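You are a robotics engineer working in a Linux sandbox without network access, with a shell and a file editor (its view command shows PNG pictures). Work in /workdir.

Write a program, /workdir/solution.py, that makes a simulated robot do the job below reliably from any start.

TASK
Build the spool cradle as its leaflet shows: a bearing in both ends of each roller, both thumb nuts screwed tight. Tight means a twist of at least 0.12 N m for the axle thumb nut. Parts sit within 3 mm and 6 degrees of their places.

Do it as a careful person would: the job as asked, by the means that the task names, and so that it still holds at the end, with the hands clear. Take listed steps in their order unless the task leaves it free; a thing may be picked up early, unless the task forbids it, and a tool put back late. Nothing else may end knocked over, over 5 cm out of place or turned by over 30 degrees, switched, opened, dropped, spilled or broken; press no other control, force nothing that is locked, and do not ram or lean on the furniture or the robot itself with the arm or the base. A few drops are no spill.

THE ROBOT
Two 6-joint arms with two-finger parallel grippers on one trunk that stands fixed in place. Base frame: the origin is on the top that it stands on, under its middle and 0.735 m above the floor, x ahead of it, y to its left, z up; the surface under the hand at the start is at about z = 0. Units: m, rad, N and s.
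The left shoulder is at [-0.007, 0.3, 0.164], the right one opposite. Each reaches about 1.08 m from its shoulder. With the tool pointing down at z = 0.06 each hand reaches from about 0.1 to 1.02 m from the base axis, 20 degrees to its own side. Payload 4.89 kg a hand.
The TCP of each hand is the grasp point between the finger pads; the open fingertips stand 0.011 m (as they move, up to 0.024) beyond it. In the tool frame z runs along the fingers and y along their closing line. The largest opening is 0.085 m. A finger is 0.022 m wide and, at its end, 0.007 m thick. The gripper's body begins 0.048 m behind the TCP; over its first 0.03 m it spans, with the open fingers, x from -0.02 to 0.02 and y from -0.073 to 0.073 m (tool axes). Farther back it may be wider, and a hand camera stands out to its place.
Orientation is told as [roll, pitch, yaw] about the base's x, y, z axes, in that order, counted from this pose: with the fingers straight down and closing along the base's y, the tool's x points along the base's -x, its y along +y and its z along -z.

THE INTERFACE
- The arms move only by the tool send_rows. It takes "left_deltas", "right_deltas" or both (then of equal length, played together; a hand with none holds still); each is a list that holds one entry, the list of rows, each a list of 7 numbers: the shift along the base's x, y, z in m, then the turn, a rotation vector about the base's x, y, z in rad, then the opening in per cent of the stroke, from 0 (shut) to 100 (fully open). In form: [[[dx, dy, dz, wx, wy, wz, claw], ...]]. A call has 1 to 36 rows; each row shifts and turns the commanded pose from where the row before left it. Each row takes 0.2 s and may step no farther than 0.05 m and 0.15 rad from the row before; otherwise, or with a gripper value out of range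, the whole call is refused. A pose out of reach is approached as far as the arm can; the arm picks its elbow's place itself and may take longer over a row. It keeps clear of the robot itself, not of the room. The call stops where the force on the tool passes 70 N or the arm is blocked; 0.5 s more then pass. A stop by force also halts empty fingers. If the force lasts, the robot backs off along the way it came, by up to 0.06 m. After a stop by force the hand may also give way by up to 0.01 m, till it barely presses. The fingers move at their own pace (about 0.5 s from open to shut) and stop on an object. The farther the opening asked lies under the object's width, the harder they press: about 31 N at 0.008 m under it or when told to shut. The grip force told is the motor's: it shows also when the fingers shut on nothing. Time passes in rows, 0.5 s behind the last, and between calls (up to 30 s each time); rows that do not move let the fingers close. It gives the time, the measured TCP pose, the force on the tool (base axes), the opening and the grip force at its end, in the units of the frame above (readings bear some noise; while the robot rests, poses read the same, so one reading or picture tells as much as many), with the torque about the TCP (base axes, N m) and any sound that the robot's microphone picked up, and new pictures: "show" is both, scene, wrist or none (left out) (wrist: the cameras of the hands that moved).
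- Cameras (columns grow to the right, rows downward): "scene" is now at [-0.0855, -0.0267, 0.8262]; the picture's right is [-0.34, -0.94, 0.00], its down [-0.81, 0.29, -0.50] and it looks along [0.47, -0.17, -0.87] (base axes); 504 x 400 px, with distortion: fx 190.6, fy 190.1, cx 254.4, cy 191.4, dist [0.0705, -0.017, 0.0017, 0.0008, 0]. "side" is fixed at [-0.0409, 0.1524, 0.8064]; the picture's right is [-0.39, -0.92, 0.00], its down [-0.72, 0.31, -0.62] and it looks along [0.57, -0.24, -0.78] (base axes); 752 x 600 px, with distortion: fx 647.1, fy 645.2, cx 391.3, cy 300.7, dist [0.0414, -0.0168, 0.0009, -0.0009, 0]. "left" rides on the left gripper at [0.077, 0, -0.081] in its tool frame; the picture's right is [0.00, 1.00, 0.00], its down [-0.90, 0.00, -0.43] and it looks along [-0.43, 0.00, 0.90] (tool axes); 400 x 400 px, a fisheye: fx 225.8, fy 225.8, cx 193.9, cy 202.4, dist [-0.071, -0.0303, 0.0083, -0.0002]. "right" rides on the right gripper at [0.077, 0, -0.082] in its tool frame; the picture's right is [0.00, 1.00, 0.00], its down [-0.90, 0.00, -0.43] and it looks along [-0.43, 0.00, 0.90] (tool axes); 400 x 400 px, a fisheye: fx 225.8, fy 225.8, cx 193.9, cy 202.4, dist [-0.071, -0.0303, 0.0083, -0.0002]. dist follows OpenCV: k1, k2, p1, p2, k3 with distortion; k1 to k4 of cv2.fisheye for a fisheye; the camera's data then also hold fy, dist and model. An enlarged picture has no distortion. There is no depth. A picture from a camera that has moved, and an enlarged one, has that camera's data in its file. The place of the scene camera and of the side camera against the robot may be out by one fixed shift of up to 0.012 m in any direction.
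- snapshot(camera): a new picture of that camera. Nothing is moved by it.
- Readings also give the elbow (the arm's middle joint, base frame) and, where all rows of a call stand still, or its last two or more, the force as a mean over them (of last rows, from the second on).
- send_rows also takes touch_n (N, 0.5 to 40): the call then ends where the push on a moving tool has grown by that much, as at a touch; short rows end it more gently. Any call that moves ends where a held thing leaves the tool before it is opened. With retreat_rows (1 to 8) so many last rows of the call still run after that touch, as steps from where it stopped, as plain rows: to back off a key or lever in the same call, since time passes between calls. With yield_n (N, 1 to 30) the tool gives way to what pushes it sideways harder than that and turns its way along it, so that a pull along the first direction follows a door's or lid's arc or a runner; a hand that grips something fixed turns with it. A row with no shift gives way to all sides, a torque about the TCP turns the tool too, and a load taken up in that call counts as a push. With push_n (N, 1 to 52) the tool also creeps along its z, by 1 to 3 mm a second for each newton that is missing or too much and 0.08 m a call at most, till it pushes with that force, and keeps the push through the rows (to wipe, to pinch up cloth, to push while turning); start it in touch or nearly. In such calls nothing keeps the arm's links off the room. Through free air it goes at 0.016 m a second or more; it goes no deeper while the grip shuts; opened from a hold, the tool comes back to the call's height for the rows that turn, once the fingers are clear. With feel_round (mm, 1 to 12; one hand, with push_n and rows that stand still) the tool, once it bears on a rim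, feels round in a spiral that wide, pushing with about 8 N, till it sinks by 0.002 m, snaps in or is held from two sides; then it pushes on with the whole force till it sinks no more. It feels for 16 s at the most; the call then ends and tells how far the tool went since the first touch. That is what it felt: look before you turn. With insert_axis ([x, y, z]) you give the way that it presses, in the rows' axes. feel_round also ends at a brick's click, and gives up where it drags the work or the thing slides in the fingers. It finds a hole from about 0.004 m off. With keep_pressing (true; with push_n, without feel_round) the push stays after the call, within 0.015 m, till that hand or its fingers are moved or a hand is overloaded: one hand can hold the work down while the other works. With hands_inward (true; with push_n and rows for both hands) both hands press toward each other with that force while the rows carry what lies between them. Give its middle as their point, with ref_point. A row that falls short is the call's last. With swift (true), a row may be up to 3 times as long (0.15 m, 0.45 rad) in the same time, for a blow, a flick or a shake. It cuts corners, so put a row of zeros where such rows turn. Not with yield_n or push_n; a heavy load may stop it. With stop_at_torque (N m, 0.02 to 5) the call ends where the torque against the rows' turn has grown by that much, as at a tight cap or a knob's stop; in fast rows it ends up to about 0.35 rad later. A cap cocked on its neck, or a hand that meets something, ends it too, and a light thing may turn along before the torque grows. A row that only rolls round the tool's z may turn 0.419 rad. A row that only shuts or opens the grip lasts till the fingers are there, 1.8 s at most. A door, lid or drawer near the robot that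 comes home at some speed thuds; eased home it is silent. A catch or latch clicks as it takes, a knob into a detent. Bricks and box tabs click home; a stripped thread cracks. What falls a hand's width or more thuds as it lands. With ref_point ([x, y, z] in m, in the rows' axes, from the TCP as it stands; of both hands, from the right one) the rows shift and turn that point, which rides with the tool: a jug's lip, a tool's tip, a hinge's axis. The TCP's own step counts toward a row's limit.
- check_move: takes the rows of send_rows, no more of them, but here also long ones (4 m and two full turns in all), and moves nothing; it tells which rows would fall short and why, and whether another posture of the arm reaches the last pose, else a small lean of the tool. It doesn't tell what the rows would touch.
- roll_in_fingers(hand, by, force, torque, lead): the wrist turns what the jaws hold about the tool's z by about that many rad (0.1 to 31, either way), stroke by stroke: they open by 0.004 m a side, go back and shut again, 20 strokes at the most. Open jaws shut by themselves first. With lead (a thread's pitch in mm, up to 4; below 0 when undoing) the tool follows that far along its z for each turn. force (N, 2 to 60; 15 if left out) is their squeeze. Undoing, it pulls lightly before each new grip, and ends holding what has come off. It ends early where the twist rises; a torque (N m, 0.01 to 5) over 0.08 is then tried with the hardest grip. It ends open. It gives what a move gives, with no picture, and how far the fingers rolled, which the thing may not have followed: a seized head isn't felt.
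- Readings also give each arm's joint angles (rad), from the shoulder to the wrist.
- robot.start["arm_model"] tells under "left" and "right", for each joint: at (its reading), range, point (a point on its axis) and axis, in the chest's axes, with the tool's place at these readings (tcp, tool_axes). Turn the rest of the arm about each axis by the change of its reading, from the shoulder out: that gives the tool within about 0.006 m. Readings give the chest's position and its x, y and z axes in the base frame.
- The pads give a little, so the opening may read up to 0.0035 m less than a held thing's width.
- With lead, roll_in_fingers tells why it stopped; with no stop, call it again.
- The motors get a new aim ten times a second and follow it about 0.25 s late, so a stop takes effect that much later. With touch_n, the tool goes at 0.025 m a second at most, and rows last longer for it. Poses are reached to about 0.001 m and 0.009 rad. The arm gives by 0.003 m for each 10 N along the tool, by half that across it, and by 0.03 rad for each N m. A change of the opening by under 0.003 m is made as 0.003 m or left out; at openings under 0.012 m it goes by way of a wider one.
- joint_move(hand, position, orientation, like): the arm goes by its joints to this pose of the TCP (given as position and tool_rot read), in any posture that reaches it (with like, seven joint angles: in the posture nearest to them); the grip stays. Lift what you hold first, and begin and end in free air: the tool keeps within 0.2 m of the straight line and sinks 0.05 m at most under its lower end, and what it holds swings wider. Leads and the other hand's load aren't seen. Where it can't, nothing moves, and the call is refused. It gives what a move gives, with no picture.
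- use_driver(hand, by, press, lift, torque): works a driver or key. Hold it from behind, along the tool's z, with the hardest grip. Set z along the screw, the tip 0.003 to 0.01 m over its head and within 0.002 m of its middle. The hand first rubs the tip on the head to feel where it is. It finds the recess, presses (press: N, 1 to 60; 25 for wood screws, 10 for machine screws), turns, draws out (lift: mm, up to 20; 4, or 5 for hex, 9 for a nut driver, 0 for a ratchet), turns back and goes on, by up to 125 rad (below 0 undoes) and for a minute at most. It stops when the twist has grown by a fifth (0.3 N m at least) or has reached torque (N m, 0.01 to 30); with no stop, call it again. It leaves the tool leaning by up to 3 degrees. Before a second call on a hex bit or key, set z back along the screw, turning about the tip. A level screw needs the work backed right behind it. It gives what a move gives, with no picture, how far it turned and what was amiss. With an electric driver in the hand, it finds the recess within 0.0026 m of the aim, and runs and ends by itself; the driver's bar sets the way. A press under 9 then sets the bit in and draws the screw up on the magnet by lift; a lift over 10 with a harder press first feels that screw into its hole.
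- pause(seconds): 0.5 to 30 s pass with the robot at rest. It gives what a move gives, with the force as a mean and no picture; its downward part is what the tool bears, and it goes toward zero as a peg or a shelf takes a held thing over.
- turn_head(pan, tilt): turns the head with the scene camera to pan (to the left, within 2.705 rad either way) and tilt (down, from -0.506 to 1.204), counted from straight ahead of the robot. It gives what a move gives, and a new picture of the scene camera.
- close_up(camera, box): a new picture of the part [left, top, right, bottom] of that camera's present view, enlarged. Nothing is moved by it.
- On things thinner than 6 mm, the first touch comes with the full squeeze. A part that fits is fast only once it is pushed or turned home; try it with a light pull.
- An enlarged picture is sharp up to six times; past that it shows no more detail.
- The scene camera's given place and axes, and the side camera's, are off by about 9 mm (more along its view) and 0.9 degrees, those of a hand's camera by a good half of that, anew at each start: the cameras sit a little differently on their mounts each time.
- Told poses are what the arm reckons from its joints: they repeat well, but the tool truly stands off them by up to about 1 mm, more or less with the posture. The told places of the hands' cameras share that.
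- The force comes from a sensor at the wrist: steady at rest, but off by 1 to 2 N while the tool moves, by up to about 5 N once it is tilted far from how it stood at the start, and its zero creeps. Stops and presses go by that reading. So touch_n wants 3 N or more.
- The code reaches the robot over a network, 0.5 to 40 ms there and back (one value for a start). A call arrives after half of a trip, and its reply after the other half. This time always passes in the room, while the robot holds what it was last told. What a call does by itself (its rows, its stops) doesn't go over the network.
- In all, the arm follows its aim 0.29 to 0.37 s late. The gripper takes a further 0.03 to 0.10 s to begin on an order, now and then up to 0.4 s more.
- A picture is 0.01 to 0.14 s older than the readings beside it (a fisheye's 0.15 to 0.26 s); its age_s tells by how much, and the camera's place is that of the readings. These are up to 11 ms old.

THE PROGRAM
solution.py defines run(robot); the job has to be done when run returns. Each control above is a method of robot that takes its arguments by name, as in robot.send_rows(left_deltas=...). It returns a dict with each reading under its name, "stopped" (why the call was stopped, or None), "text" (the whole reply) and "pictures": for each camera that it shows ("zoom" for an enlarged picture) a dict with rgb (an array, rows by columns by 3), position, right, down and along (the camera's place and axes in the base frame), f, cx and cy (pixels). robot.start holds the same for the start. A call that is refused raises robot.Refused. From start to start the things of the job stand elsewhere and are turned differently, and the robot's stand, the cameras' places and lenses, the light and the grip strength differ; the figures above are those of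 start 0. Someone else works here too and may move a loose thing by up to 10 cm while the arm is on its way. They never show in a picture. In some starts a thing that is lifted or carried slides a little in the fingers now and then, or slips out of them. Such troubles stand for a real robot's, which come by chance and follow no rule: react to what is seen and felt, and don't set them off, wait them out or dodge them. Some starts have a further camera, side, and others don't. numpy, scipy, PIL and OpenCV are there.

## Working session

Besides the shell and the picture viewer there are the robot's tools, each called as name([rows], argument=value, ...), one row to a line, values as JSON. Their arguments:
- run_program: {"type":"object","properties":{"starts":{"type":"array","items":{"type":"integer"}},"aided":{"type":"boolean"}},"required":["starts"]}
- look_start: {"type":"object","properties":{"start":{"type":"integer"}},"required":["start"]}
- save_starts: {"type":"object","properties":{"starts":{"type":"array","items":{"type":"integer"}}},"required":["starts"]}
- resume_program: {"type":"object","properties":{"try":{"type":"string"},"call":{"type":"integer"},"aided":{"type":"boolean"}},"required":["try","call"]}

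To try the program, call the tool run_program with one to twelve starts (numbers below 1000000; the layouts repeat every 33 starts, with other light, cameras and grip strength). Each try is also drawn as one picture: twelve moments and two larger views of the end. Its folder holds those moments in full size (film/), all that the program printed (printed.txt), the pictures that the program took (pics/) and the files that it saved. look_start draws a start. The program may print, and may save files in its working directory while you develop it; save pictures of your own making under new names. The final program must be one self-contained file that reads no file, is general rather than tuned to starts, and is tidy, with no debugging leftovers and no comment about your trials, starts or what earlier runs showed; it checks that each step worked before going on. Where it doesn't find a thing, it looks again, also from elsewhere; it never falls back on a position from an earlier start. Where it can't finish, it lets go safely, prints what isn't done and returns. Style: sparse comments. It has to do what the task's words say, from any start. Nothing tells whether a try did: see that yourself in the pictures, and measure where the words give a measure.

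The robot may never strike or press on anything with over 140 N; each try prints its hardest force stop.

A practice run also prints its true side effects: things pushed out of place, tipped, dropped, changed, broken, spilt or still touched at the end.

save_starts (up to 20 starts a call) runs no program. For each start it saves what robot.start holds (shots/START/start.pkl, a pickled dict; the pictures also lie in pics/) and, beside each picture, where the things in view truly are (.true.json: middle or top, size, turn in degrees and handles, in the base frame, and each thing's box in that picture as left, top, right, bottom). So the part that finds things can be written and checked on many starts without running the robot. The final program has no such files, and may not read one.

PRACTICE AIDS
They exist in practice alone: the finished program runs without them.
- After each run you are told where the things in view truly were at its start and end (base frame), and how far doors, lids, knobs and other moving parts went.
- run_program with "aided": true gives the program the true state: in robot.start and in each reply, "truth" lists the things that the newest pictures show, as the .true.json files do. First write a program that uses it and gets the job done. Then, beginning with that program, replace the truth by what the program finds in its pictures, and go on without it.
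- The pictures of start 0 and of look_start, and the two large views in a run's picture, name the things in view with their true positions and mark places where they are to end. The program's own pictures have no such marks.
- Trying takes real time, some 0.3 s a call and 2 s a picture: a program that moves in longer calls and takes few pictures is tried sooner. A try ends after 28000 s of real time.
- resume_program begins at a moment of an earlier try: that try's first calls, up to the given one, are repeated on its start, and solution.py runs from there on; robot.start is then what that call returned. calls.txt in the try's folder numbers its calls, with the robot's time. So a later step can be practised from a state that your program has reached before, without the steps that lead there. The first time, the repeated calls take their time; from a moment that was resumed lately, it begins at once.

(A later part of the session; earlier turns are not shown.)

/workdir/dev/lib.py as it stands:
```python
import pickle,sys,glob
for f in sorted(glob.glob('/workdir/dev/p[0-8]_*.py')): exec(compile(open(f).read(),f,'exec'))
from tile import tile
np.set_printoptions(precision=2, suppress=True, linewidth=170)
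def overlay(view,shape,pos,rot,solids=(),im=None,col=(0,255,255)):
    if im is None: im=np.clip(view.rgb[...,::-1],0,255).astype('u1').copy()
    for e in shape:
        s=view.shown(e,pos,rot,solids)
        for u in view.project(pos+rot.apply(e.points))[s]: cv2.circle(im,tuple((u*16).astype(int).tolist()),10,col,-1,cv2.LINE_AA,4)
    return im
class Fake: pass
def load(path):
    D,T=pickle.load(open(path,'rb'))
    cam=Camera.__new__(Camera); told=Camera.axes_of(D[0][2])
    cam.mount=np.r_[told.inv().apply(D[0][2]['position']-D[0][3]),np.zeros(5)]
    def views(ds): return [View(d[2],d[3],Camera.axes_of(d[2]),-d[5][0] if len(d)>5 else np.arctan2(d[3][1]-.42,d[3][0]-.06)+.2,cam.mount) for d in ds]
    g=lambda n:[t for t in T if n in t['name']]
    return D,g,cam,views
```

```bash
cd /workdir; sed -n 331,640p dev/p4_job.py
```

```text
        hand, (spot, yaw, pitch) = self.hand, stance
        pivot = tips(width, pitch)
        hand.go(hand.inward(spot, CLEAR - pivot[2]), yaw, ZERO, opening=width + 0.012, rest=1 * (not pitch))
        if pitch:
            hand.go(at_height(spot, CLEAR), lean=leaning(yaw, pitch), pivot=pivot, rest=1)
        return hand.lower(spot[2], 5, pivot) - spot[2]

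    def pick(self, kind):
        """Takes a part; tells whether it can be fitted from that hold."""
        parts = [part for part in self.loose if part.kind is kind]
        for part in sorted(parts, key=lambda part: self.tries_at(part.pos)):
            self.tried.append(part.pos)
            seen = self.inspect(part)
            if seen:
                break
        else:
            raise Mishap("no %s is to be seen" % kind.name)
        stance, plain = self.stance_for(seen)
        if self.reach(stance, kind.width) > 0.002:
            raise Mishap("the fingers met something beside the %s" % kind.name)
        near = self.see(seen, 0.004)
        if near is None:
            raise Mishap("the %s is not between the fingers" % kind.name)
        self.hand.settle(stance.spot + flat(near.pos - seen.pos), pivot=tips(kind.width, stance.pitch))
        self.grasp(near, kind.width)
        self.loose = [other for other in self.loose if other is not part]
        for view in self.earlier:
            view.cover(near.pos + near.rot.apply(1.1 * bulk(kind)))
        return plain

    def retrieve(self, stray):
        """Takes a stray by touch; one that lies is best scooped up with the hand leaning along it."""
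        hand, (kind, spot, axis), solids = self.hand, stray, self.obstacles(but=stray.spot)
        if axis is None:
            tip = spot + max(kind.hold, 0.0015) * UP
            holds = [(kind.width, [(tip, yaw, pitch) for yaw in hand.yaws(spot) for pitch in pitches])
                     for pitches in ([0], [0.35, 0.6, 0.8, -0.35, -0.6])]
        else:
            tip = spot + max(kind.width / 2 - 0.009, 0.0015) * UP
            shares = {BAR.name: (0.1, 0.25, 0.4, -0.1, -0.25), ROLLER.name: (0.17, 0, -0.1)}.get(kind.name, [0])
            holds = [(waist(kind), [(tip + share * kind.height * heading(yaw), yaw, pitch) for share in shares
                                    for yaw in self.square(spin(axis), spot, 0.5 * pitch)]) for pitch in (SCOOP, 0, 0.4)]
            holds += [(kind.height, [(tip, yaw, 0) for yaw in self.square(spin(axis + np.pi / 2), spot)])] * (kind is not BAR)
        choices = [(width, *self.roomiest(stances, width + 0.012, solids)) for width, stances in holds]
        width, stance, room = max(choices, key=lambda choice: min(choice[2], 0.001))
        self.tried.append(spot)
        if room < -0.006:
            raise Mishap("there is no room to take the fallen %s" % kind.name)
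        short = self.reach(stance, width)
        if short > kind.width / 2 + 0.008:
            raise Mishap("the fingers met something over the fallen %s" % kind.name)
        if short > 0.0005:
            hand.go(hand.pos + 0.001 * UP)
        if axis is None:
            self.grasp(Part(kind, spot, LEVEL), width)
        else:
            rot = spin(axis if width == kind.height else stance.yaw) * Rot.from_rotvec([0, np.pi / 2, 0])
            self.grasp(Part(kind, spot + kind.width / 2 * UP - rot.apply(kind.height / 2 * UP), rot), width)

    def put_down(self):
        """Stands the held part where the table is freest or, if the hold does not allow it, lays it ready to be scooped up."""
        hand, (kind, at, turn), solids = self.hand, self.held, self.obstacles()
        spot = max((mm(x, y, 0) for x in range(220, 561, 20) for y in range(-160, 21, 20)), key=lambda spot: min(
            0.09, *(apart(spot, centre) - radius - 0.4 * top for centre, radius, top in solids)) - 0.03 * apart(spot, hand.pos))
        middle, axis = at + turn.apply(kind.height / 2 * UP), turn.apply(UP)
        stands = axis[2] > np.cos(SCOOP + 0.1)
        # A low part tips the rest of the way by itself, before the camera nears the table.
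        pitch = max(-np.arctan2(axis[0], axis[2]), -0.5 if kind.height < 0.02 else -1) if stands else np.arcsin(axis[2])
        pitch *= abs(pitch) > 0.1
        tilt = Rot.from_rotvec([0, pitch, 0])
        down = at_height(spot, -tilt.apply(self.underside() - middle)[:, 2].min())
        tip = tilt.apply(tips(self.grip, pitch) - middle)
        yaws = [SIDEWAYS] if kind is CHEEK else hand.yaws(spot)[2:-2]
        stances = [(down + spin(yaw).apply(tip), yaw, pitch) if stands else (spot, yaw, SCOOP) for yaw in yaws]
        yaw = (self.roomiest(stances, self.grip + 0.008, solids)[0] or Stance(spot, SIDEWAYS, pitch)).yaw
        if not stands:
            yaw = SIDEWAYS + wrap(2 * (yaw - np.arctan2(axis[1], axis[0]) - SIDEWAYS)) / 2
        self.rise()
        hand.go(at_height(spot, CLEAR + max(kind.height / 2, 0.015)), yaw, ZERO, pivot=middle)
        hand.go(None, lean=spin(yaw).apply(tilt.as_rotvec()), pivot=middle, rest=2)
        if hand.lower(down[2] - 0.006, 4, middle) > down[2] + 0.025:
            raise Mishap("the %s met something on its way down" % kind.name)
        self.let_go()
        if stands:
            self.loose.insert(0, Part(kind, spot, spin(swing_twist(hand.rot * turn)[1])))
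        self.rise()

    # ------------------------------------------------ fitting

    def offer(self, kind, seat, entry):
        """Fetches a part and brings it just over its place."""
        fresh = not self.held
        if fresh and not self.pick(kind):
            self.put_down()
            if not self.pick(kind):
                raise Mishap("there is no room to take the %s" % kind.name)
        hand, (kind, at, turn) = self.hand, self.held
        spot = self.on_frame(seat)
        if kind is CHEEK:
            yaw = min(self.square(self.frame.rot, spot), key=lambda yaw: (spin(yaw) * turn * self.frame.rot.inv()).magnitude())
        else:
            end = (entry - 0.008 if kind in (BEARING, NUT) else spot[2]) + kind.hold
            solids = [solid for solid in self.obstacles() if apart(solid[0], spot) > 0.003]
            yaw = self.roomiest([(at_height(spot, end), yaw, 0) for yaw in hand.yaws(spot)], kind.width + 0.008, solids)[0].yaw
        if fresh:
            self.carry(spot, yaw)
        height = CLEAR + max(-at[2], tip_length(kind.width))
        self.see_frame(yaw, height)
        hand.travel(at_height(self.on_frame(seat), height), yaw)
        if not self.holding():
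            raise Mishap("the %s has slipped out of the fingers" % kind.name)
        self.see_held()
        lean, twist = swing_twist(self.held.rot)
        if kind is CHEEK:
            yaw += wrap(swing_twist(self.frame.rot)[1] - twist - yaw)
        over = entry + (0.012 if kind is BAR else 0.005)
        hand.settle(at_height(self.on_frame(seat), over), yaw, -spin(yaw).apply(lean), self.held.pos)

    def feed(self, end, force, past):
        """Lowers the held part towards a height, trying round about while it sticks before another; gives the height reached."""
        hand, (kind, at, _) = self.hand, self.held
        over = hand.point(at)
        for offset in [None, *0.0016 * heading(np.array([0, 3, 1, 4, 2, 5]) * np.pi / 3)]:
            if offset is not None:
                hand.go(at_height(hand.aimed(at), over[2]), pivot=at)
                hand.go(over + offset, pivot=at, rest=2)
            reached = hand.lower(end, force, at)
            if not self.holding():
                raise Mishap("the %s has slipped out of the fingers" % kind.name)
            if reached < past:
                return reached
        raise Mishap("the %s does not go in" % kind.name)

    def set_in(self, kind, seat):
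        entry, reached, self.begun = SOCKET_TOP if kind is BAR else AXLE_TOP, self.begun, None
        if reached is None:
            self.offer(kind, seat, entry)
            reached = self.feed(seat[2] - 0.004, 8, entry - 0.007)
        if not -0.003 < reached - seat[2] < (0.005 if kind is BAR else 0.003):
            raise Mishap("the %s did not go into its place" % kind.name)
        if self.held:
            self.let_go()

    def push(self, seat, pitch):
        """Pushes a bearing down its axle with the fingertips, aimed at it afresh since a push off its middle jams it."""
        hand, pivot, top = self.hand, tips(GAP, pitch), seat[2] + BEARING.height
        self.rise()
        self.see_frame(hand.yaw, CLEAR + 0.025)
        spot, yaw = at_height(self.on_frame(seat), top if pitch else max(top, REACH)), hand.yaw
        if pitch:
            solids = [solid for solid in self.obstacles() if apart(solid[0], spot) > 0.003 and solid[2] > 0.012]
            _, yaw, pitch = self.roomiest([(spot, yaw, way * pitch) for yaw in hand.yaws(spot) for way in (1, -1)], GAP, solids)[0]
            pivot = tips(GAP, pitch)
        hand.go(at_height(spot, CLEAR), yaw, opening=GAP, pivot=tips(GAP))
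        hand.settle(at_height(spot, CLEAR), yaw, leaning(yaw, pitch), pivot)
        if hand.lower(spot[2] - 0.004, 5, pivot) < max(self.begun - 0.005, top - 0.0025):
            self.begun = None
            raise Mishap("the bearing is not on the axle")
        reached = hand.press(spot, pivot, home=spot[2] == top) - BEARING.height
        self.begun = max(reached, seat[2])
        if abs(reached + BEARING.height - spot[2]) > (0.0025 if spot[2] == top else 0.005):
            raise Mishap("the bearing did not go down its axle")

    def push_on(self, seat):
        """Starts a bearing on the axle and pushes it home; the fingers reach its foot only by leaning."""
        if self.begun is None:
            self.offer(BEARING, seat, AXLE_TOP)
            self.begun = self.feed(AXLE_TOP - 0.012, 13, AXLE_TOP - 0.001)
            self.let_go()
        if max(self.begun, seat[2]) > REACH - 0.003:
            self.push(seat, 0)
        if seat[2] < REACH - 0.003:
            self.push(seat, 0.6)

    def screw_on(self, seat):
        """Screws a nut down stroke by stroke; the push that goes with each holds the light cradle fast."""
        hand, wide, pivot = self.hand, NUT.width + 0.012, tips(NUT.width)
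        if self.begun is None:
            self.offer(NUT, seat, AXLE_TOP)
            self.begun = self.feed(AXLE_TOP - 0.007, 5, AXLE_TOP - 0.0012)
            spot = at_height(hand.point(self.held.pos), seat[2] + 0.0065)
        else:
            self.see_frame(hand.yaw, CLEAR + 0.025)
            spot = self.on_frame(seat) + 0.0065 * UP
            hand.go(at_height(spot, CLEAR), opening=wide, pivot=pivot, rest=2)
        low, high = hand.yaws(spot)[[0, -1]]
        unloaded, twists = [], [0]
        for _ in range(16):
            if not self.held:
                hand.go(at_height(spot, max(hand.aimed(pivot)[2], spot[2])), high, ZERO, pivot=pivot)
                hand.settle(spot, pivot=pivot)
                unloaded.append(hand.torque[2])
                begun, self.begun = self.begun, None
                self.grasp(Part(NUT, hand.point(pivot) - 0.0065 * UP, LEVEL), NUT.width)
                self.begun = begun
            seated, began = twists[-1] > 0.1, hand.yaw
            if not seated:
                hand.bear(4 if self.begun > AXLE_TOP - 0.005 else 14)
                seated = not hand.move(yaw=max(began - TURN, low), stop_at_torque=0.08)
                self.begun -= (began - hand.yaw) * LEAD / (2 * np.pi)
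            if seated and unloaded and self.begun < seat[2] + 0.003:
                twists.append(self.tighten(np.mean(unloaded), seat[2] + 0.0015))
            hand.ease()
            hand.move(opening=wide, rest=2)
            self.held = None
            if twists[-1] > TIGHT + 0.04 or min(twists[-2:]) > TIGHT:
                break
        else:
            raise Mishap("the thumb nut does not get tight")
        self.rise(seat[2] + NUT.height + 0.012)
        hand.go(None, opening=0.016, rest=2)
        if abs(hand.lower(seat[2] + NUT.height - 0.003, 4, tips(0.016)) - seat[2] - NUT.height) > 0.0025:
            raise Mishap("the thumb nut does not sit on the cheek")

    def tighten(self, unloaded, floor):
        """Twists a seated nut in small steps while the fingertips stay over a floor; gives the twist that it bore."""
        hand, twists = self.hand, [0, 0, 0]
        hand.bear(24)
        while np.mean(twists[-3:]) < TIGHT + 0.07 and len(twists) < 12 and hand.move(yaw=hand.yaw - 0.05, rest=2):
            if hand.point(tips(NUT.width))[2] < floor:
                break
            twists.append(hand.torque[2] - unloaded)
        return np.convolve(twists, np.ones(3) / 3).max()

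    def mount(self, kind, seat):
        if kind is BEARING:
            self.push_on(seat)
        elif kind is NUT:
            self.screw_on(seat)
        else:
            self.set_in(kind, seat)
        self.built.append((kind, seat))
        self.begun, self.tried = None, []
        self.rise()

    def withdraw(self):
        """Comes away from whatever went wrong."""
        self.hand.accept()
        if not self.holding():
            self.held = None
        elif self.begun is not None:
            self.let_go()
        self.rise()

    def recover(self, kind, seat, failures):
        """Gets ready for another try at a step: finds things again and picks up what has fallen."""
        self.withdraw()
        if self.held and failures == 1:
            return
        for _ in range(3):
            if self.held:
                self.put_down()
            views = self.survey(self.scan(failures - 1))
            if self.begun is not None or self.muster(kind, seat) or kind is CHEEK:
                return
            if failures % 3 == 0 and any(part.kind is kind for part in self.loose):
                return
            stray = self.stray(kind, views)
            if stray is None:
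                return
            self.retrieve(stray)
        self.put_down()

    def persist(self, action):
        for failures in range(TRIES):
            try:
                return action(failures)
            except (Mishap, self.robot.Refused):
                if failures == TRIES - 1:
                    raise

    def advance(self, failures):
        step = STEPS[len(self.built)]
        if failures:
            self.recover(*step, failures)
        self.mount(*step)

    def start(self):
        """Puts the other arm out of the way and gets to know the table."""
        other = Hand(self.robot, "right")
        other.go(at_height(other.pos, 0.42))
        other.go(mm(480, -140, 860), lean=np.array([0, -1.3, 0]))
        self.persist(self.calibrate)

    def build(self):
        self.start()
        while len(self.built) < len(STEPS):
            self.persist(self.advance)

    def finish(self):
        self.withdraw()
        if self.held:
            self.put_down()
        self.rise(0.22)


def run(robot):
    builder = Builder(robot)
    for stage in (builder.build, builder.finish):
        try:
            stage()
        except (Mishap, robot.Refused) as why:
            print("Stopped:", why)
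    left = [kind.name for kind, _ in STEPS[len(builder.built):]]
    print("Not fitted: " + ", ".join(left) if left else "The spool cradle is built.")
```

```bash
cd /workdir; cat dev/p9_debug.py; cat dev/mk.sh dev/dr.sh dev/lg.sh dev/rep.sh; ls runs | tail -30
```

```text
# ======== debugging
import pickle, sys, traceback, functools
np.set_printoptions(precision=1, suppress=True, linewidth=200)
LOG = open('log.txt', 'w'); REC = []; STATE = {'calls': 0, 'truth': {}}
def log(*a): print('[%d]' % STATE['calls'], *a, file=LOG, flush=True)
def short(v):
    if isinstance(v, Kind): return v.name
    if isinstance(v, (Part, Fit, Stray)): return '(' + ' '.join(short(x) for x in v) + ')'
    if isinstance(v, Rot): l, y = swing_twist(v); return 'lean%s yaw%.1f' % (np.degrees(l[:2]), np.degrees(y))
    if isinstance(v, np.ndarray): return str(v * 1e3) if v.size < 9 else '..'
    if isinstance(v, float): return '%.4f' % v
    if isinstance(v, (list, tuple)): return '[' + ', '.join(short(x) for x in v) + ']' if len(v) < 5 else '[%d]' % len(v)
    return str(v)[:60]
def traced(owner, name, after=None, enter=False):
    f = getattr(owner, name)
    @functools.wraps(f)
    def g(self, *a, **k):
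        if enter: log('>>', name, *map(short, a))
        r = f(self, *a, **k)
        if not enter or after: log('  ', name, *map(short, a), '->', short(r), after(self) if after else '')
        return r
    setattr(owner, name, g)
_fit = fit
def fit(views, shape, pos, rot, free, *a, **k):
    r = _fit(views, shape, pos, rot, free, *a, **k)
    who = sys._getframe(1).f_code.co_name
    v = views[0]
    if who != 'calibrate':
        h = STATE['builder'].hand
        log('     fit', len(REC), who, 'moved', (r.pos - pos) * 1e3, np.degrees((r.rot * rot.inv()).as_rotvec()), 'support %.2f' % r.support, ('hand %s z %.1f' % (h.rot.inv().apply(r.pos - h.pos) * 1e3, r.pos[2] * 1e3), [(t['centre'], t['tilt']) for t in STATE.get('last', []) if np.linalg.norm(t['centre'] - r.pos - [0, 0, t['size'][2] / 2]) < 0.012]) if who == 'see_held' else '')
        REC.append(dict(who=who, view=(v.picture, v.tcp, v.told, v.bearing, STATE['builder'].camera.mount), shape=[tuple(e) for e in shape], before=(pos, rot), after=tuple(r), solids=a[1] if len(a) > 1 else k.get('solids', ()), call=STATE['calls'], free=np.packbits(v.free), hand=(STATE['builder'].hand.pos, STATE['builder'].hand.rot)))
    return r
hs = lambda h: 'pos %s aim %s F %s open %.1f %s' % (h.pos * 1e3, h.aim * 1e3, h.force, h.opening * 1e3, (h.stopped or '')[:14])
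for n in ('lower', 'press', 'settle'): traced(Hand, n, hs)
for n, after in (('tighten', None), ('muster', None), ('feel_seat', None), ('suspects', None), ('carry', lambda b: hs(b.hand)), ('see_stray', None), ('stray', None), ('grasp', lambda b: 'open %.1f' % (b.hand.opening * 1e3)), ('see_held', lambda b: short(b.held) + ' open %.1f' % (b.hand.opening * 1e3)), ('see_frame', lambda b: short(b.frame)),
                 ('survey', lambda b: short(b.frame) + short(b.rack) + ' '.join('%s%s' % (p.kind.name, p.pos[:2] * 1e3) for p in b.loose if p.pos[2] < 0.002))):
    if hasattr(Builder, n): traced(Builder, n, after)
_room = Builder.roomiest
def roomiest(self, *a):
    r = _room(self, *a); log('   roomiest', short(r[0]) if r[0] else None, 'room %.1f' % (r[1] * 1e3)); return r
Builder.roomiest = roomiest
for n in ('mount', 'recover', 'put_down', 'retrieve'):
    if hasattr(Builder, n): traced(Builder, n, enter=True)
_move = Hand.move
def move(self, *a, **k):
    r = _move(self, *a, **k)
    if sys._getframe(1).f_code.co_name in ('press', 'screw_on', 'bear', 'tighten'): log('       m', k, hs(self), 'T', self.torque * 1e3, 'yaw %.2f' % swing_twist(self.rot)[1], 'sq %.1f' % self.squeeze)
    return r
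Hand.move = move
traced(Camera, 'calibrate', lambda c: c.mount * 1e3)
def truths(kind=''): return ' '.join('%s%s/%d' % (t['name'].split()[-1], (np.array(t['centre']) * 1e3).astype(int), t['tilt']) for t in STATE['truth'].values() if kind in t['name'] and (kind or 0.1 < t['centre'][0] < 0.8) and (not kind or 'rack' not in t['name']))
_scan = Builder.scan
def scan(self, *a):
    STATE['truth'] = {}
    r = _scan(self, *a)
    if self.built or STATE['calls'] > 20: log('   TRUTH', truths(STEPS[len(self.built)][0].name), '|', truths())
    REC.append(dict(who='survey', views=[(v.picture, v.tcp, v.told, v.bearing, self.camera.mount) for v in r], truth=dict(STATE['truth']), built=len(self.built), held=self.held and self.held.kind.name, call=STATE['calls']))
    log('   scan', len(REC) - 1)
    return r
Builder.scan = scan
_cal = Camera.calibrate
def calibrate(self, views, shape, pos, rot):
    REC.append(dict(who='cal', views=[(v.picture, v.tcp, v.told, v.bearing, self.mount) for v in views], before=(pos, rot)))
    return _cal(self, views, shape, pos, rot)
Camera.calibrate = calibrate
_init = Builder.__init__
def init(self, robot): STATE['builder'] = self; _init(self, robot)
Builder.__init__ = init
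import io, os
KINDS = {k.name: k for k in (FRAME, RACK, BAR, BEARING, ROLLER, SPACER, CHEEK, NUT)}
View.__getstate__ = lambda v: {k: x for k, x in v.__dict__.items() if k != 'rgb'}
def _set(v, d): v.__dict__.update(d); v.rgb = v.picture['rgb'].astype(np.float32)
View.__setstate__ = _set
class Pk(pickle.Pickler):
    def persistent_id(self, o):
        if isinstance(o, Kind): return ('kind', o.name)
        if isinstance(o, Spy): return ('robot',)
        if isinstance(o, type) and o.__name__ in ('Part', 'Hand', 'Camera', 'Builder', 'Fit', 'View', 'Edge'): return ('class', o.__name__)
class Unpk(pickle.Unpickler):
    def persistent_load(self, p): return KINDS[p[1]] if p[0] == 'kind' else STATE['robot'] if p[0] == 'robot' else globals()[p[1]]
_mount = Builder.mount
def mount(self, *a):
    if not self.held: Pk(open('state_%d.pkl' % STATE['calls'], 'wb')).dump(self.__dict__)
    return _mount(self, *a)
Builder.mount = mount
INJECT = 0
LIMIT = None
_adv = Builder.advance
def advance(self, f):
    if LIMIT and len(self.built) >= LIMIT: raise KeyError('limit')
    return _adv(self, f)
Builder.advance = advance
RESUME = None
if RESUME:
    def init(self, robot):
        STATE['builder'] = self; STATE['calls'] = RESUME[1]
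        self.begun = self.edge = self.grip = None; self.__dict__.update(Unpk(open('/workdir/runs/%s/state_%d.pkl' % RESUME, 'rb')).load())
    Builder.__init__ = init; Builder.start = lambda self: None
_mi = Mishap.__init__
def mi(self, *a): log('!!', *a, hs(STATE['builder'].hand)); _mi(self, *a)
Mishap.__init__ = mi
class Spy:
    def __init__(self, robot): self._r = robot
    def __getattr__(self, n):
        f = getattr(self._r, n)
        if n in ('start', 'Refused'): return f
        def g(**k):
            b = STATE.get('builder')
            if INJECT and n == 'send_rows' and b and b.held and b.begun is None and 'touch_n' not in k and len(b.built) not in STATE.setdefault('dropped', {}):
                rng = STATE.setdefault('rng', np.random.default_rng(int(b.frame.pos[0] * 1e6)))
                left = STATE.setdefault('fuse%d' % len(b.built), [int(rng.integers(1, 22)) if rng.random() < INJECT else 10 ** 6])
                rows = k['left_deltas'][0]
                if left[0] < len(rows):
                    cut = [list(x) for x in rows[:left[0] + 2]]
                    for x in cut[left[0]:]: x[6] = 100 * (b.grip + 0.008) / STROKE
                    cut = cut + [[0] * 6 + [cut[-1][6]]] * 1
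                    f(left_deltas=[cut[:36]]); r = f(left_deltas=[[[0.0] * 7] * 2]); STATE['calls'] += 2
                    STATE['dropped'][len(b.built)] = 1
                    log('## DROP', b.held.kind.name, np.array(r['left_position']) * 1e3, 'open', r['left_opening'])
                    r['stopped'] = 'injected'
                    return r
                left[0] -= len(rows)
            r = f(**k); STATE['calls'] += 1
            for t in r.get('truth', []): STATE['truth'][(t['name'], tuple(t['centre']))] = t
            STATE['last'] = r.get('truth', [])
            extra = [l for l in r['text'].split('\n') if not l.startswith(('left', 'right', 'chest', 'head', 'time'))]
            if n in ('roll_in_fingers', 'pause') or (n == 'send_rows' and any('as much as was asked' not in l for l in extra)): log('     @', n, {a: b for a, b in k.items() if 'deltas' not in a}, extra, r['left_position'], r['left_ft_force'], r['left_wrist_torque'], r['left_opening'])
            return r
        return g
_run = run
def run(robot):
    STATE['robot'] = Spy(robot)
    try: _run(STATE['robot'])
    except KeyError as e: log('LIMIT', e, traceback.format_exc()[-300:] if 'limit' not in str(e) else '')
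    except Exception: log(traceback.format_exc()); print(traceback.format_exc()[-600:])
    STATE['truth'] = {}; STATE['robot'].snapshot(camera='scene'); log('END', truths())
    for r in REC:
        for v in r.get('views', [r.get('view')]):
            v[0].pop('truth', None)
            if v[0]['rgb'].ndim == 3: v[0]['rgb'] = cv2.imencode('.jpg', v[0]['rgb'], [cv2.IMWRITE_JPEG_QUALITY, 97]) [1].ravel()
    pickle.dump(REC, open('rec.pkl', 'wb'))
cd /workdir
if [ "$1" = final ]; then cat dev/p[0-8]_*.py > solution.py; else cat dev/p[0-9]_*.py > solution.py; fi
if [ -n "$2" ]; then sed -i "s/^RESUME = None/RESUME = ('$1', $2)/" solution.py; fi
if [ -n "$3" ]; then sed -i "s/^LIMIT = None/LIMIT = $3/" solution.py; fi
if [ -n "$INJECT" ]; then sed -i "s/^INJECT = 0/INJECT = $INJECT/" solution.py; fi
python3 -m py_compile solution.py; wc -l solution.py
# drops and what came of them
sh /workdir/dev/lg.sh $1 300 | grep "DROP\|!!\|TRUTH\| stray \|>> put_down\|heard\|Error" | grep -v "injected" | sed 's/ | .*//; s/ pos \[/ [/; s/ F \[.*//; s/ stray [a-z ]*\[6\] ->/ stray/; s/ open 0.0//; s/bearing\[/[/g; s/  */ /g; s/the hand did not get through//; s/(left hand)//' | cut -c1-${2:-110}
# condensed log
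grep -v "^\[[0-9]*\]        m \|fit [0-9]\|  scan \|roomiest\|settle\|see_frame" /workdir/runs/$1/log.txt | sed 's/lean\[-*0\. *-*0\.\] //g; s/ aim \[[^]]*\]//' | cut -c1-${2:-170}
# mishaps of runs with this prefix
for d in /workdir/runs/$1*; do echo "== $(basename $d): mounts $(grep -c '>> mount' $d/log.txt) lowers $(grep -c ' lower ' $d/log.txt)"; grep '!!\|Traceback\|Error\|heard' $d/log.txt | cut -c1-${2:-150}; done
040_start38
040_start40
040_start41
040_start42
040_start43
041_start69
041_start71
041_start73
041_start74
041_start75
041_start76
042_start69
043_start69
044_start69
045_start100
045_start102
045_start104
045_start106
045_start108
045_start109
045_start110
045_start99
046_start132
046_start133
046_start135
046_start136
046_start137
046_start138
046_start141
046_start143
```

```bash
cd /workdir; for s in 132 135 136 141 143; do echo "== $s"; sh dev/dr.sh 046_start$s 120 | head -34; done
```

```text
== 132
[41] ## DROP brace bar [ 483. -144. 124.6]
[55] TRUTH bar[ 659 -125 51]/0 bar[ 456 -146 6]/90
[68] stray (brace bar [ 455.8 -146. 0. ] 0.1424) 
[72] >> put_down
[92] TRUTH bar[ 659 -125 51]/0 bar[ 401 -100 46]/0
[132] ## DROP brace bar [ 380.9 -216.6 207.8]
[145] TRUTH bar[ 474 -146 6]/90 bar[ 320 -178 54]/0
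[158] stray (brace bar [ 474.2 -146.6 0. ] 0.8782) 
[162] >> put_down
[182] TRUTH bar[ 400 -100 46]/0 bar[ 320 -178 54]/0
[265] ## DROP bearing [ 577.9 -116. 151.7]
[278] TRUTH [678 -29 15]/0 [637 -21 15]/0 [611 -96 9]/180 [ 286 -194 15]/0
[297] stray (bearing [610.8 -95.8 5. ] None) 
[301] >> put_down
[321] TRUTH [676 -33 15]/0 [635 -22 15]/0 [400 -79 4]/180 [ 286 -194 15]/0
[439] ## DROP bearing [ 518.9 -108.5 151.4]
[452] TRUTH [581 -91 4]/0 [ 370 -222 15]/1 [400 -79 4]/180 [ 286 -195 15]/0
[508] >> put_down
[511] ## DROP bearing [553.7 -97.6 156. ]
[524] TRUTH [ 470 -141 4]/0 [ 369 -222 15]/0 [ 286 -196 80]/179 [ 286 -196 15]/0
[587] ## DROP spacer [ 286. -194.7 152.4]
[600] TRUTH spacer[ 323 -294 4]/0 spacer[ 187 -104 4]/0
[775] ## DROP thumb nut [ 311.9 -258.2 155.5]
[788] TRUTH nut[ 286 -195 107]/0 nut[ 277 -275 7]/180
[799] stray (thumb nut [ 277.1 -275. 0. ] None) 
[802] >> put_down
[822] TRUTH 
[833] stray (thumb nut [360.7 -41. 0. ] None) 
[836] >> put_down
[856] TRUTH nut[ 286 -195 107]/0 nut[361 -41 7]/180
[867] stray (thumb nut [360.7 -39.3 0. ] None) 
[870] >> put_down
[879] !! no thumb nut is to be seen [359.7 -41.3 151.3]
[892] TRUTH 
== 135
[126] ## DROP bearing [ 442.1 -139. 151.7]
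[139] TRUTH [678 17 15]/0 [637 29 15]/0 [ 518 -270 10]/90 [ 525 -169 15]/3
[168] stray (bearing [ 521.8 -267.4 0. ] 2.3400) 
[171] >> put_down
[191] TRUTH [678 17 15]/0 [637 29 15]/0 [521 -79 10]/90 [ 525 -169 15]/3
[222] stray (bearing [518.6 -77.4 0. ] 1.0800) 
[225] >> put_down
[245] TRUTH [678 17 15]/0 [637 29 15]/0 [521 -80 10]/90 [ 525 -169 15]/3
[270] stray (bearing [518.6 -79.5 0. ] 1.2600) 
[274] >> put_down
[337] ## DROP roller [ 434.6 -194.6 208.8]
[350] TRUTH [678 17 15]/0 [ 442 -139 15]/0 [521 -79 4]/0 [ 525 -169 15]/3 roller[ 429 -170 44]/0 roller[ 192 -197 36]/0
[363] stray (roller [ 428.8 -170. 0. ] None) 
[366] >> put_down
[386] TRUTH [678 17 15]/0 [ 442 -139 15]/0 [521 -79 4]/0 [ 525 -169 15]/3 roller[322 0 36]/0 roller[ 192 -197 36]/0
[522] ## DROP spacer [ 525.5 -169.7 153.2]
[535] TRUTH spacer[271 -99 4]/0 spacer[ 824 -517 6]/90
[552] stray (spacer [ 439.6 -136.2 83. ] 1.4400) 
[556] !! the fingers missed the spacer [ 439.4 -136.3 108.5]
[570] TRUTH spacer[271 -99 4]/0 spacer[ 824 -517 6]/90
[587] stray (spacer [ 440.2 -134.2 83. ] None) 
[591] !! the fingers missed the spacer [ 440.1 -134. 108. ]
[605] TRUTH spacer[271 -99 4]/0 spacer[ 824 -517 6]/90
[633] !! no spacer is to be seen [ 522.4 -168.2 151.3]
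[646] TRUTH spacer[ 523 -168 87]/0 spacer[ 824 -517 6]/90
[660] stray (spacer [ 435.6 -138.5 83. ] 2.1600) 
[664] !! the fingers missed the spacer [ 436. -138.6 108.4]
[678] TRUTH spacer[ 521 -168 87]/0 spacer[ 824 -517 6]/90
[686] stray (spacer [ 432.8 -140.2 83. ] 0.0000) 
[691] !! the fingers missed the spacer [ 432.5 -140.1 108.2]
[705] TRUTH spacer[ 521 -168 87]/0 spacer[ 824 -517 6]/90
[729] stray (spacer [ 439.3 -135.7 83. ] 1.0800) 
[733] !! the fingers missed the spacer [ 438.8 -136.1 108.4]
[747] TRUTH spacer[ 521 -167 87]/0 spacer[ 824 -517 6]/90
== 136
[61] ## DROP brace bar [ 604.7 -131.3 208.8]
[74] TRUTH bar[ 603 -132 46]/0 bar[ 563 -190 54]/0
[84] stray None 
[84] !! no brace bar is to be seen [ 535.8 -181.6 151.9]
[97] TRUTH bar[ 603 -132 46]/0 bar[ 563 -190 54]/0
[107] stray None 
[107] !! no brace bar is to be seen [ 535.1 -181.7 151.6]
[120] TRUTH bar[ 603 -132 46]/0 bar[ 563 -190 54]/0
[135] stray None 
[135] !! no brace bar is to be seen [237.8 -36.7 152.4]
[148] TRUTH bar[ 603 -132 46]/0 bar[ 563 -190 54]/0
[167] stray None 
[167] !! no brace bar is to be seen [168.3 -16.8 153.3]
[180] TRUTH bar[ 603 -132 46]/0 bar[ 563 -190 54]/0
[195] stray None 
[195] !! no brace bar is to be seen [ 580. -131.7 153.4]
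[208] TRUTH bar[ 603 -132 46]/0 bar[ 563 -190 54]/0
[223] stray None 
[223] !! no brace bar is to be seen [243.9 -34.4 152.9]
[236] TRUTH bar[ 603 -132 46]/0 bar[ 563 -190 54]/0
[251] stray None 
[251] !! no brace bar is to be seen [647.8 -55.3 152.8]
[264] TRUTH bar[ 603 -132 46]/0 bar[ 563 -190 54]/0
[281] stray None 
[281] !! no brace bar is to be seen [670.3 -94.6 153.2]
[294] TRUTH bar[ 603 -132 46]/0 bar[ 563 -190 54]/0
[309] stray None 
[309] !! no brace bar is to be seen [ 712.3 -111.2 152.7]
[322] TRUTH bar[ 603 -132 46]/0 bar[ 563 -190 54]/0
[335] stray None 
[335] !! no brace bar is to be seen [655.5 -52.9 153.6]
[348] TRUTH bar[ 603 -132 46]/0 bar[ 563 -190 54]/0
[369] stray None 
[369] !! no brace bar is to be seen [672.1 -95.2 153.1]
== 141
[45] ## DROP brace bar [ 415. -122.5 208.7]
[58] TRUTH bar[ 639 -111 51]/0 bar[ 364 -211 6]/90
[75] stray (brace bar [ 363.2 -210.8 0. ] 0.0237) 
[79] >> put_down
[99] TRUTH bar[ 639 -111 51]/0 bar[ 261 -140 46]/0
[210] ## DROP bearing [357.4 -99.5 151.4]
[223] TRUTH [604 -20 15]/0 [565 -35 15]/0 [253 11 4]/0 [445 -98 15]/0
[296] ## DROP roller [445.2 -96.5 194.6]
[309] TRUTH [604 -20 15]/0 [357 -98 15]/0 [253 11 4]/0 [445 -97 15]/0 roller[445 -97 47]/0 roller[ 188 -230 36]/0
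[361] ## DROP bearing [444.5 -97.3 151.8]
[374] TRUTH [ 195 -451 4]/0 [357 -98 15]/0 [253 11 4]/0 [445 -97 15]/0
[411] stray (bearing [372.5 -78. 0. ] 1.6200) 
[411] !! there is no room to take the fallen bearing [ 362.7 -147.2 152.8]
[424] TRUTH [ 195 -451 4]/0 [357 -98 15]/0 [253 11 4]/0 [445 -97 15]/0
[463] stray (bearing [441.4 -78.6 0. ] 1.2600) 
[463] !! there is no room to take the fallen bearing [323.2 -47. 153.2]
[476] TRUTH [ 195 -451 4]/0 [357 -98 15]/0 [253 11 4]/0 [445 -97 15]/0
[524] !! no bearing is to be seen [445.7 -97.6 151.9]
[537] TRUTH [ 195 -451 4]/0 [358 -98 15]/0 [446 -97 80]/0 [446 -97 15]/0
[558] stray (bearing [440.7 -92. 83. ] 1.0800) 
[563] !! the fingers missed the bearing [445.6 -83.3 108.2]
[577] TRUTH [ 195 -451 4]/0 [351 -98 15]/0 [440 -94 80]/0 [440 -94 15]/0
[610] stray None 
[610] !! no bearing is to be seen [319.8 -42.8 153.1]
[623] TRUTH [ 195 -451 4]/0 [351 -98 15]/0 [440 -94 80]/0 [440 -94 15]/0
[656] stray (bearing [348.6 -77.4 0. ] 1.6200) 
[656] !! there is no room to take the fallen bearing [ 345.9 -149. 153.2]
[669] TRUTH [ 195 -451 4]/0 [351 -98 15]/0 [440 -94 80]/0 [440 -94 15]/0
[688] stray (bearing [ 439.9 -102.2 83. ] 0.0000) 
[694] !! the fingers missed the bearing [ 429.8 -102.5 108.7]
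[708] TRUTH [ 195 -451 4]/0 [ 352 -100 15]/0 [ 440 -102 80]/0 [ 440 -102 15]/0
[731] stray (bearing [ 437.9 -110.2 83. ] 2.8800) 
[736] !! the fingers missed the bearing [ 447.8 -112.6 108.8]
[750] TRUTH [ 195 -451 4]/0 [ 350 -103 15]/0 [ 438 -110 80]/0 [ 438 -110 15]/0
== 143
[61] ## DROP brace bar [ 430.4 -181. 209.3]
[74] TRUTH bar[ 479 -211 6]/90 bar[ 407 -149 54]/0
[87] stray (brace bar [ 478.6 -210.2 0. ] 2.5873) 
[90] >> put_down
[111] TRUTH bar[538 -40 6]/90 bar[ 407 -149 54]/0
[121] stray None 
[121] !! no brace bar is to be seen [ 388.3 -173.7 151.9]
[134] TRUTH bar[538 -40 6]/90 bar[ 407 -149 54]/0
[144] stray None 
[144] !! no brace bar is to be seen [ 389.1 -173.5 151.9]
[157] TRUTH bar[538 -40 6]/90 bar[ 407 -149 54]/0
[174] stray (brace bar [537.3 -41.1 0. ] 1.2818) 
[178] >> put_down
[198] TRUTH bar[540 -19 46]/180 bar[ 407 -149 54]/0
[234] ## DROP bearing [ 498.9 -132.5 121.5]
[248] TRUTH [ 688 -136 15]/0 [ 648 -124 15]/0 [ 677 -176 15]/0 [ 499 -132 4]/0
[354] ## DROP roller [ 350.6 -128.4 116.3]
[368] TRUTH [ 688 -136 15]/0 [ 353 -182 15]/4 [ 405 -110 15]/0 [ 499 -132 4]/0 roller[266 50 36]/0 roller[ 290 -141 19]/
[385] stray (roller [ 291.1 -142. 0. ] 0.1900) 
[388] >> put_down
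[408] TRUTH [ 688 -136 15]/0 [ 353 -182 15]/4 [ 405 -110 15]/0 [ 499 -132 4]/0 roller[266 50 36]/0 roller[460 20 19]/90
[423] stray (roller [461.1 23.4 0. ] 1.3300) 
[427] >> put_down
[447] TRUTH 
[601] !! the spacer is not between the fingers [ 245.1 -111.8 25. ]
[615] TRUTH spacer[ 406 -109 87]/0 spacer[167 -77 4]/0
[631] ## DROP spacer [ 353.9 -180.3 153.7]
[644] TRUTH spacer[ 406 -109 87]/0 spacer[ 354 -181 87]/0
[652] stray (spacer [ 359.6 -173.3 8. ] 1.0800) 
[654] !! the fingers met something over the fallen spacer [ 359.5 -173.5 106.4]
[668] TRUTH spacer[ 406 -109 87]/0 spacer[ 354 -181 87]/0
[673] !! no cheek is to be seen [ 354.6 -180.6 152.2]
[686] TRUTH cheek[381 46 4]/0
[686] !! no cheek is to be seen [ 580.2 -209.6 249. ]
```

```bash
cd /workdir; grep -v "^\[[0-9]*\]        m " runs/046_start143/log.txt | awk -F'[][]' '$2>=631 && $2<=720' | cut -c1-260 | head -70
```

```text
[631] ## DROP spacer [ 353.9 -180.3  153.7] open 0.0
[631] !! the hand did not get through (injected) pos [ 353.9 -180.3  153.7] aim [ 353.9 -180.3  153.7] F [ 0.3 -0.4  0.7] open 0.0 injected
[631] >> recover spacer [-44.  10.  83.] 2
[644]    TRUTH spacer[ 406 -109   87]/0 spacer[ 354 -181   87]/0 | frame[ 388 -151   55]/0 bearing[ 406 -109   80]/0 bearing[ 354 -181   14]/0 bearing[ 406 -109   15]/0 bearing[ 355 -181   80]/0 roller[ 354 -181   47]/0 spacer[ 406 -109   87]/0 bar[ 392 -172  
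[644]    scan 150
[644]    survey [6] -> [6] (frame [366.  42.   0.] lean[0. 0.] yaw9.0)(rack [ 650. -176.    0.] lean[0. 0.] yaw162.0)thumb nut[159. -38.] thumb nut[ 518. -154.] cheek[ 388. -148.]
[646]      fit 151 fit_frame moved [-0.7 -0.1  0. ] [ 0.   0.  -0.7] support 1.00 
[646]      fit 152 fit_frame moved [0.7 0.2 0. ] [0.  0.  0.2] support 0.46 
[646]      fit 153 fit_frame moved [-0.7 -0.2  0. ] [ 0.   0.  -0.2] support 1.00 
[646]    see_frame -1.5708 0.1530 -> None (frame [382.   46.1   0. ] lean[0. 0.] yaw10.8)
[648]    lower 0.0860 4 [  0.    0.  -23.7] -> 0.0865 pos [336.8  47.7 110.2] aim [336.9  47.7 110.3] F [ 1.  -0.4  0.9] open 10.9 
[649]    feel_seat spacer [-44.  10.  83.] -> None 
[649]    muster spacer [-44.  10.  83.] -> False 
[649]    suspects spacer [6] [27] -> [8] 
[652]      fit 154 recognise moved [-0.1 -0.1  0. ] [0. 0. 0.] support 0.33 
[652]    see_stray spacer [ 350. -172.    8.] -> [(spacer [ 359.6 -173.3    8. ] 1.0800), 0.9278] 
[652]    stray spacer [6] -> (spacer [ 359.6 -173.3    8. ] 1.0800) 
[652] >> retrieve (spacer [ 359.6 -173.3    8. ] 1.0800)
[652]    roomiest [[ 359.6 -173.3    9.5], 1.0800, 0.8000] room 0.8
[652]    roomiest [[ 359.6 -173.3    9.5], -2.0616, 0] room 1.5
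[652]    roomiest [[ 359.6 -173.3    9.5], 1.0800, 0.4000] room 1.1
[652]    roomiest [[ 359.6 -173.3    9.5], -0.4908, 0] room 1.5
[654]    lower 0.0095 5 [  0.    0.  -23.7] -> 0.0827 pos [ 359.5 -173.5  106.4] aim [ 359.6 -173.3  106.4] F [ 0.3 -0.4  2.2] open 26.0 stopped in row
[654] !! the fingers met something over the fallen spacer pos [ 359.5 -173.5  106.4] aim [ 359.6 -173.3  106.4] F [ 0.3 -0.4  2.2] open 26.0 stopped in row
[654] >> recover spacer [-44.  10.  83.] 3
[668]    TRUTH spacer[ 406 -109   87]/0 spacer[ 354 -181   87]/0 | frame[ 388 -151   55]/0 bearing[ 406 -109   80]/0 bearing[ 354 -181   14]/0 bearing[ 406 -109   15]/0 bearing[ 355 -181   80]/0 roller[ 354 -181   47]/0 spacer[ 406 -109   87]/0 bar[ 392 -172  
[668]    scan 155
[668]    survey [6] -> [6] (frame [ 388. -150.    0.] lean[0. 0.] yaw54.0)(rack [ 650. -176.    0.] lean[-0. -0.] yaw165.0)thumb nut[160. -38.] thumb nut[ 518. -154.] bearing[426.  57.]
[670]      fit 156 fit_frame moved [ 0.1 -0.7  0. ] [0.  0.  0.1] support 1.00 
[670]      fit 157 fit_frame moved [ 0.  -0.2  0. ] [ 0.   0.  -0.1] support 0.80 
[670]      fit 158 fit_frame moved [-0.   0.1  0. ] [0. 0. 0.] support 1.00 
[670]    see_frame -1.5708 0.1530 -> None (frame [ 388.1 -150.8    0. ] lean[0. 0.] yaw54.0)
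[672]    lower 0.0860 4 [  0.    0.  -23.7] -> 0.0911 pos [ 354.6 -180.3  114.8] aim [ 354.2 -180.6  114.8] F [ 0.9 -0.6  1.6] open 10.9 stopped in row
[673]    feel_seat spacer [-44.  10.  83.] -> 0.0831 
[673]    muster spacer [-44.  10.  83.] -> True 
[673] >> mount spacer [-44.  10.  83.]
[673] >> mount cheek [ 0.  0. 91.]
[673] !! no cheek is to be seen pos [ 354.6 -180.6  152.2] aim [ 354.2 -180.6  151.7] F [ 0.9 -0.3  0.6] open 10.9 
[673] >> recover cheek [ 0.  0. 91.] 1
[686]    TRUTH cheek[381  46   4]/0 | frame[ 388 -151   55]/0 bearing[ 406 -109   80]/0 bearing[ 354 -181   14]/0 bearing[ 406 -109   15]/0 bearing[ 355 -181   80]/0 roller[ 354 -181   47]/0 spacer[ 406 -109   87]/0 bar[ 392 -172   54]/180 roller[ 406 -109   4
[686]    scan 159
[686]    survey [6] -> [6] (frame [ 386. -150.    0.] lean[0. 0.] yaw54.0)(rack [ 650. -176.    0.] lean[0. 0.] yaw162.0)thumb nut[ 518. -154.] thumb nut[159. -39.] bearing[418.  57.] bearing[371.  20.] bearing[397.  25.]
[686]    muster cheek [ 0.  0. 91.] -> False 
[686] >> mount cheek [ 0.  0. 91.]
[686] !! no cheek is to be seen pos [ 580.2 -209.6  249. ] aim [ 580. -210.  250.] F [ 0.8 -0.3  0.5] open 0.0 
[686] >> recover cheek [ 0.  0. 91.] 2
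[698]    TRUTH cheek[381  46   4]/0 | frame[ 388 -151   55]/0 bearing[ 406 -109   80]/0 bearing[ 354 -181   14]/0 bearing[ 406 -109   15]/0 bearing[ 355 -181   80]/0 roller[ 354 -181   47]/0 spacer[ 406 -109   87]/0 bar[ 392 -172   54]/180 roller[ 406 -109   4
[698]    scan 160
[698]    survey [6] -> [6] (frame [ 388. -148.    0.] lean[0. 0.] yaw54.0)(rack [ 650. -176.    0.] lean[0. 0.] yaw162.0)thumb nut[ 518. -154.] thumb nut[159. -38.]
[698]    muster cheek [ 0.  0. 91.] -> False 
[698] >> mount cheek [ 0.  0. 91.]
[698] !! no cheek is to be seen pos [ 580.  -209.4  250.2] aim [ 580. -210.  250.] F [ 0.9 -0.3  0.9] open 0.0 
[698] >> recover cheek [ 0.  0. 91.] 3
[710]    TRUTH cheek[381  46   4]/0 | frame[ 388 -151   55]/0 bearing[ 406 -109   80]/0 bearing[ 354 -181   14]/0 bearing[ 406 -109   15]/0 bearing[ 355 -181   80]/0 roller[ 354 -181   47]/0 spacer[ 406 -109   87]/0 bar[ 392 -172   54]/180 roller[ 406 -109   4
[710]    scan 161
[710]    survey [6] -> [6] (frame [ 388. -150.    0.] lean[0. 0.] yaw54.0)(rack [ 650. -176.    0.] lean[-0. -0.] yaw165.0)thumb nut[ 518. -154.] thumb nut[160. -38.] bearing[418.  57.] bearing[331.  41.] bearing[372.  20.] bearing[400.  42.]
[710]    muster cheek [ 0.  0. 91.] -> False 
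[710] >> mount cheek [ 0.  0. 91.]
[710] !! no cheek is to be seen pos [ 553.6 -240.4  250.6] aim [ 553.9 -240.3  250. ] F [ 0.5 -0.2  0.6] open 0.0 
[710] >> recover cheek [ 0.  0. 91.] 4
```

```bash
cd /workdir; cat dev/pl.py; cat dev/ov.py; cat dev/t30.py; cat dev/ed.py
```

```text
import sys; exec(open('/workdir/dev/lib.py').read())
def surveys(run):
    R=pickle.load(open('/workdir/runs/%s/rec.pkl'%run,'rb'))
    for r in R:
        for v in r.get('views',[r.get('view')]):
            if v[0]['rgb'].ndim==1: v[0]['rgb']=cv2.imdecode(v[0]['rgb'],1)
    mount=[r for r in R if 'view' in r][-1]['view'][4]
    return [(r,[View(*v[:4],mount) for v in r['views']]) for r in R if r['who']=='survey']
if __name__=='__main__':
    ims=[]
    for a in sys.argv[1:]:
        run,i=a.split(':'); r,views=surveys(run)[int(i)]
        p=Plan(views); ims.append(np.clip(p.rgb[::-1,:,::-1]*110,0,255).astype('u1')[40:520,20:660])
    cv2.imwrite('/tmp/t.png',np.vstack([np.hstack(ims[i:i+2]) for i in range(0,len(ims),2)]))
# python3 dev/ov.py RUN idx... : overlays of recorded fits
import os; sys_=__import__('sys'); sys_.path.insert(0,'/workdir/dev')
from lib import *
def rec(run):
    R=pickle.load(open(f'/workdir/runs/{run}/rec.pkl','rb'))
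    for r in R:
        for v in r.get('views',[r.get('view')]):
            if v[0]['rgb'].ndim==1: v[0]['rgb']=cv2.imdecode(v[0]['rgb'],1)
    return R
def view_of(r):
    v=View(*r['view'])
    if 'free' in r: v.free=np.unpackbits(r['free'])[:v.free.size].reshape(v.free.shape)
    return v
def shape_of(r): return [Edge(*e[:4],{0:ALL,0.4:NEAR,-0.35:FAR,-0.001:BEYOND}.get(e[4],e[4])) for e in r['shape']]
def draw(r):
    v=view_of(r); im=overlay(v,shape_of(r),r['after'][0],r['after'][1],r['solids'])
    return im
if __name__=='__main__':
    R=rec(sys.argv[1]); size=int(sys.argv[2]); ims=[]
    for i in sys.argv[3:]:
        raw=i.endswith('r'); r=R[int(i.rstrip('r'))]
        im=r['view'][0]['rgb'][...,::-1].copy() if raw else draw(r)
        cv2.putText(im,i+' '+r['who'],(3,18),0,.7,(0,255,255),2); ims.append(im)
    cv2.imwrite('/tmp/t.png',tile(ims,min(len(ims),1600//size),(size,size)))
import sys; sys.path.insert(0,'/workdir/dev'); from t21 import *
for run,first in [a.split(':') if ':' in a else (a,a) for a in sys.argv[1:]]:
    R0=pickle.load(open('/workdir/runs/%s/rec.pkl'%first,'rb')); r0=[r for r in R0 if r['who']=='survey'][0]; seen=set()
    for r,views in surveys(run):
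        if r['call']<45 or not r['truth']: continue
        b,T=builder(r,views); kind=STEPS[r['built']][0]
        if kind is CHEEK: continue
        b.earlier=[View(*v[:4],b.camera.mount) for v in r0['views']]
        for v in b.earlier:
            for t in r0['truth'].values():
                if KEY[kind.name] in t['name']: v.cover(flat(t['centre'])+1.1*bulk(kind))
        mine=[t for t in T if KEY[kind.name] in t['name']]; key=str([t['centre'] for t in mine])
        if key in seen: continue
        seen.add(key); b.survey(views)
        up=lambda p:any(apart(p.pos,t['centre'])<0.008 and (t['tilt']<4 or t['tilt']>176) for t in mine)
        b.loose=[p for p in b.loose if p.kind is not kind or up(p)]
        known=b.cradle()+[s for p in b.loose if p.kind is kind for s in solids_of(p)]
        lost=[t for t in mine if not any(apart(s[0],t['centre'])<0.008 and s[2]>0.006 and (t['tilt']<4 or t['tilt']>176) for s in known)]
        if not lost: continue
        c=lost[0]['centre']; res=b.suspects(kind,views,known)
        print(run,kind.name,lost[0]['tilt'],(np.array(c)*1e3).astype(int),' '.join(('*%.2f(%d)'%(s,apart(p,c)*1e3) if apart(p,c)<0.04 else '%.2f'%s) for s,p in res))
def sub(f,a,b,n=1):
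    f='/workdir/dev/'+f; s=open(f).read(); assert s.count(a)>=1,(f,a); open(f,'w').write(s.replace(a,b) if n==0 else s.replace(a,b,n))
def between(f,a,b,new):
    f='/workdir/dev/'+f; s=open(f).read(); i=s.index(a); j=s.index(b,i) if b else len(s); open(f,'w').write(s[:i]+new+s[j:])
```

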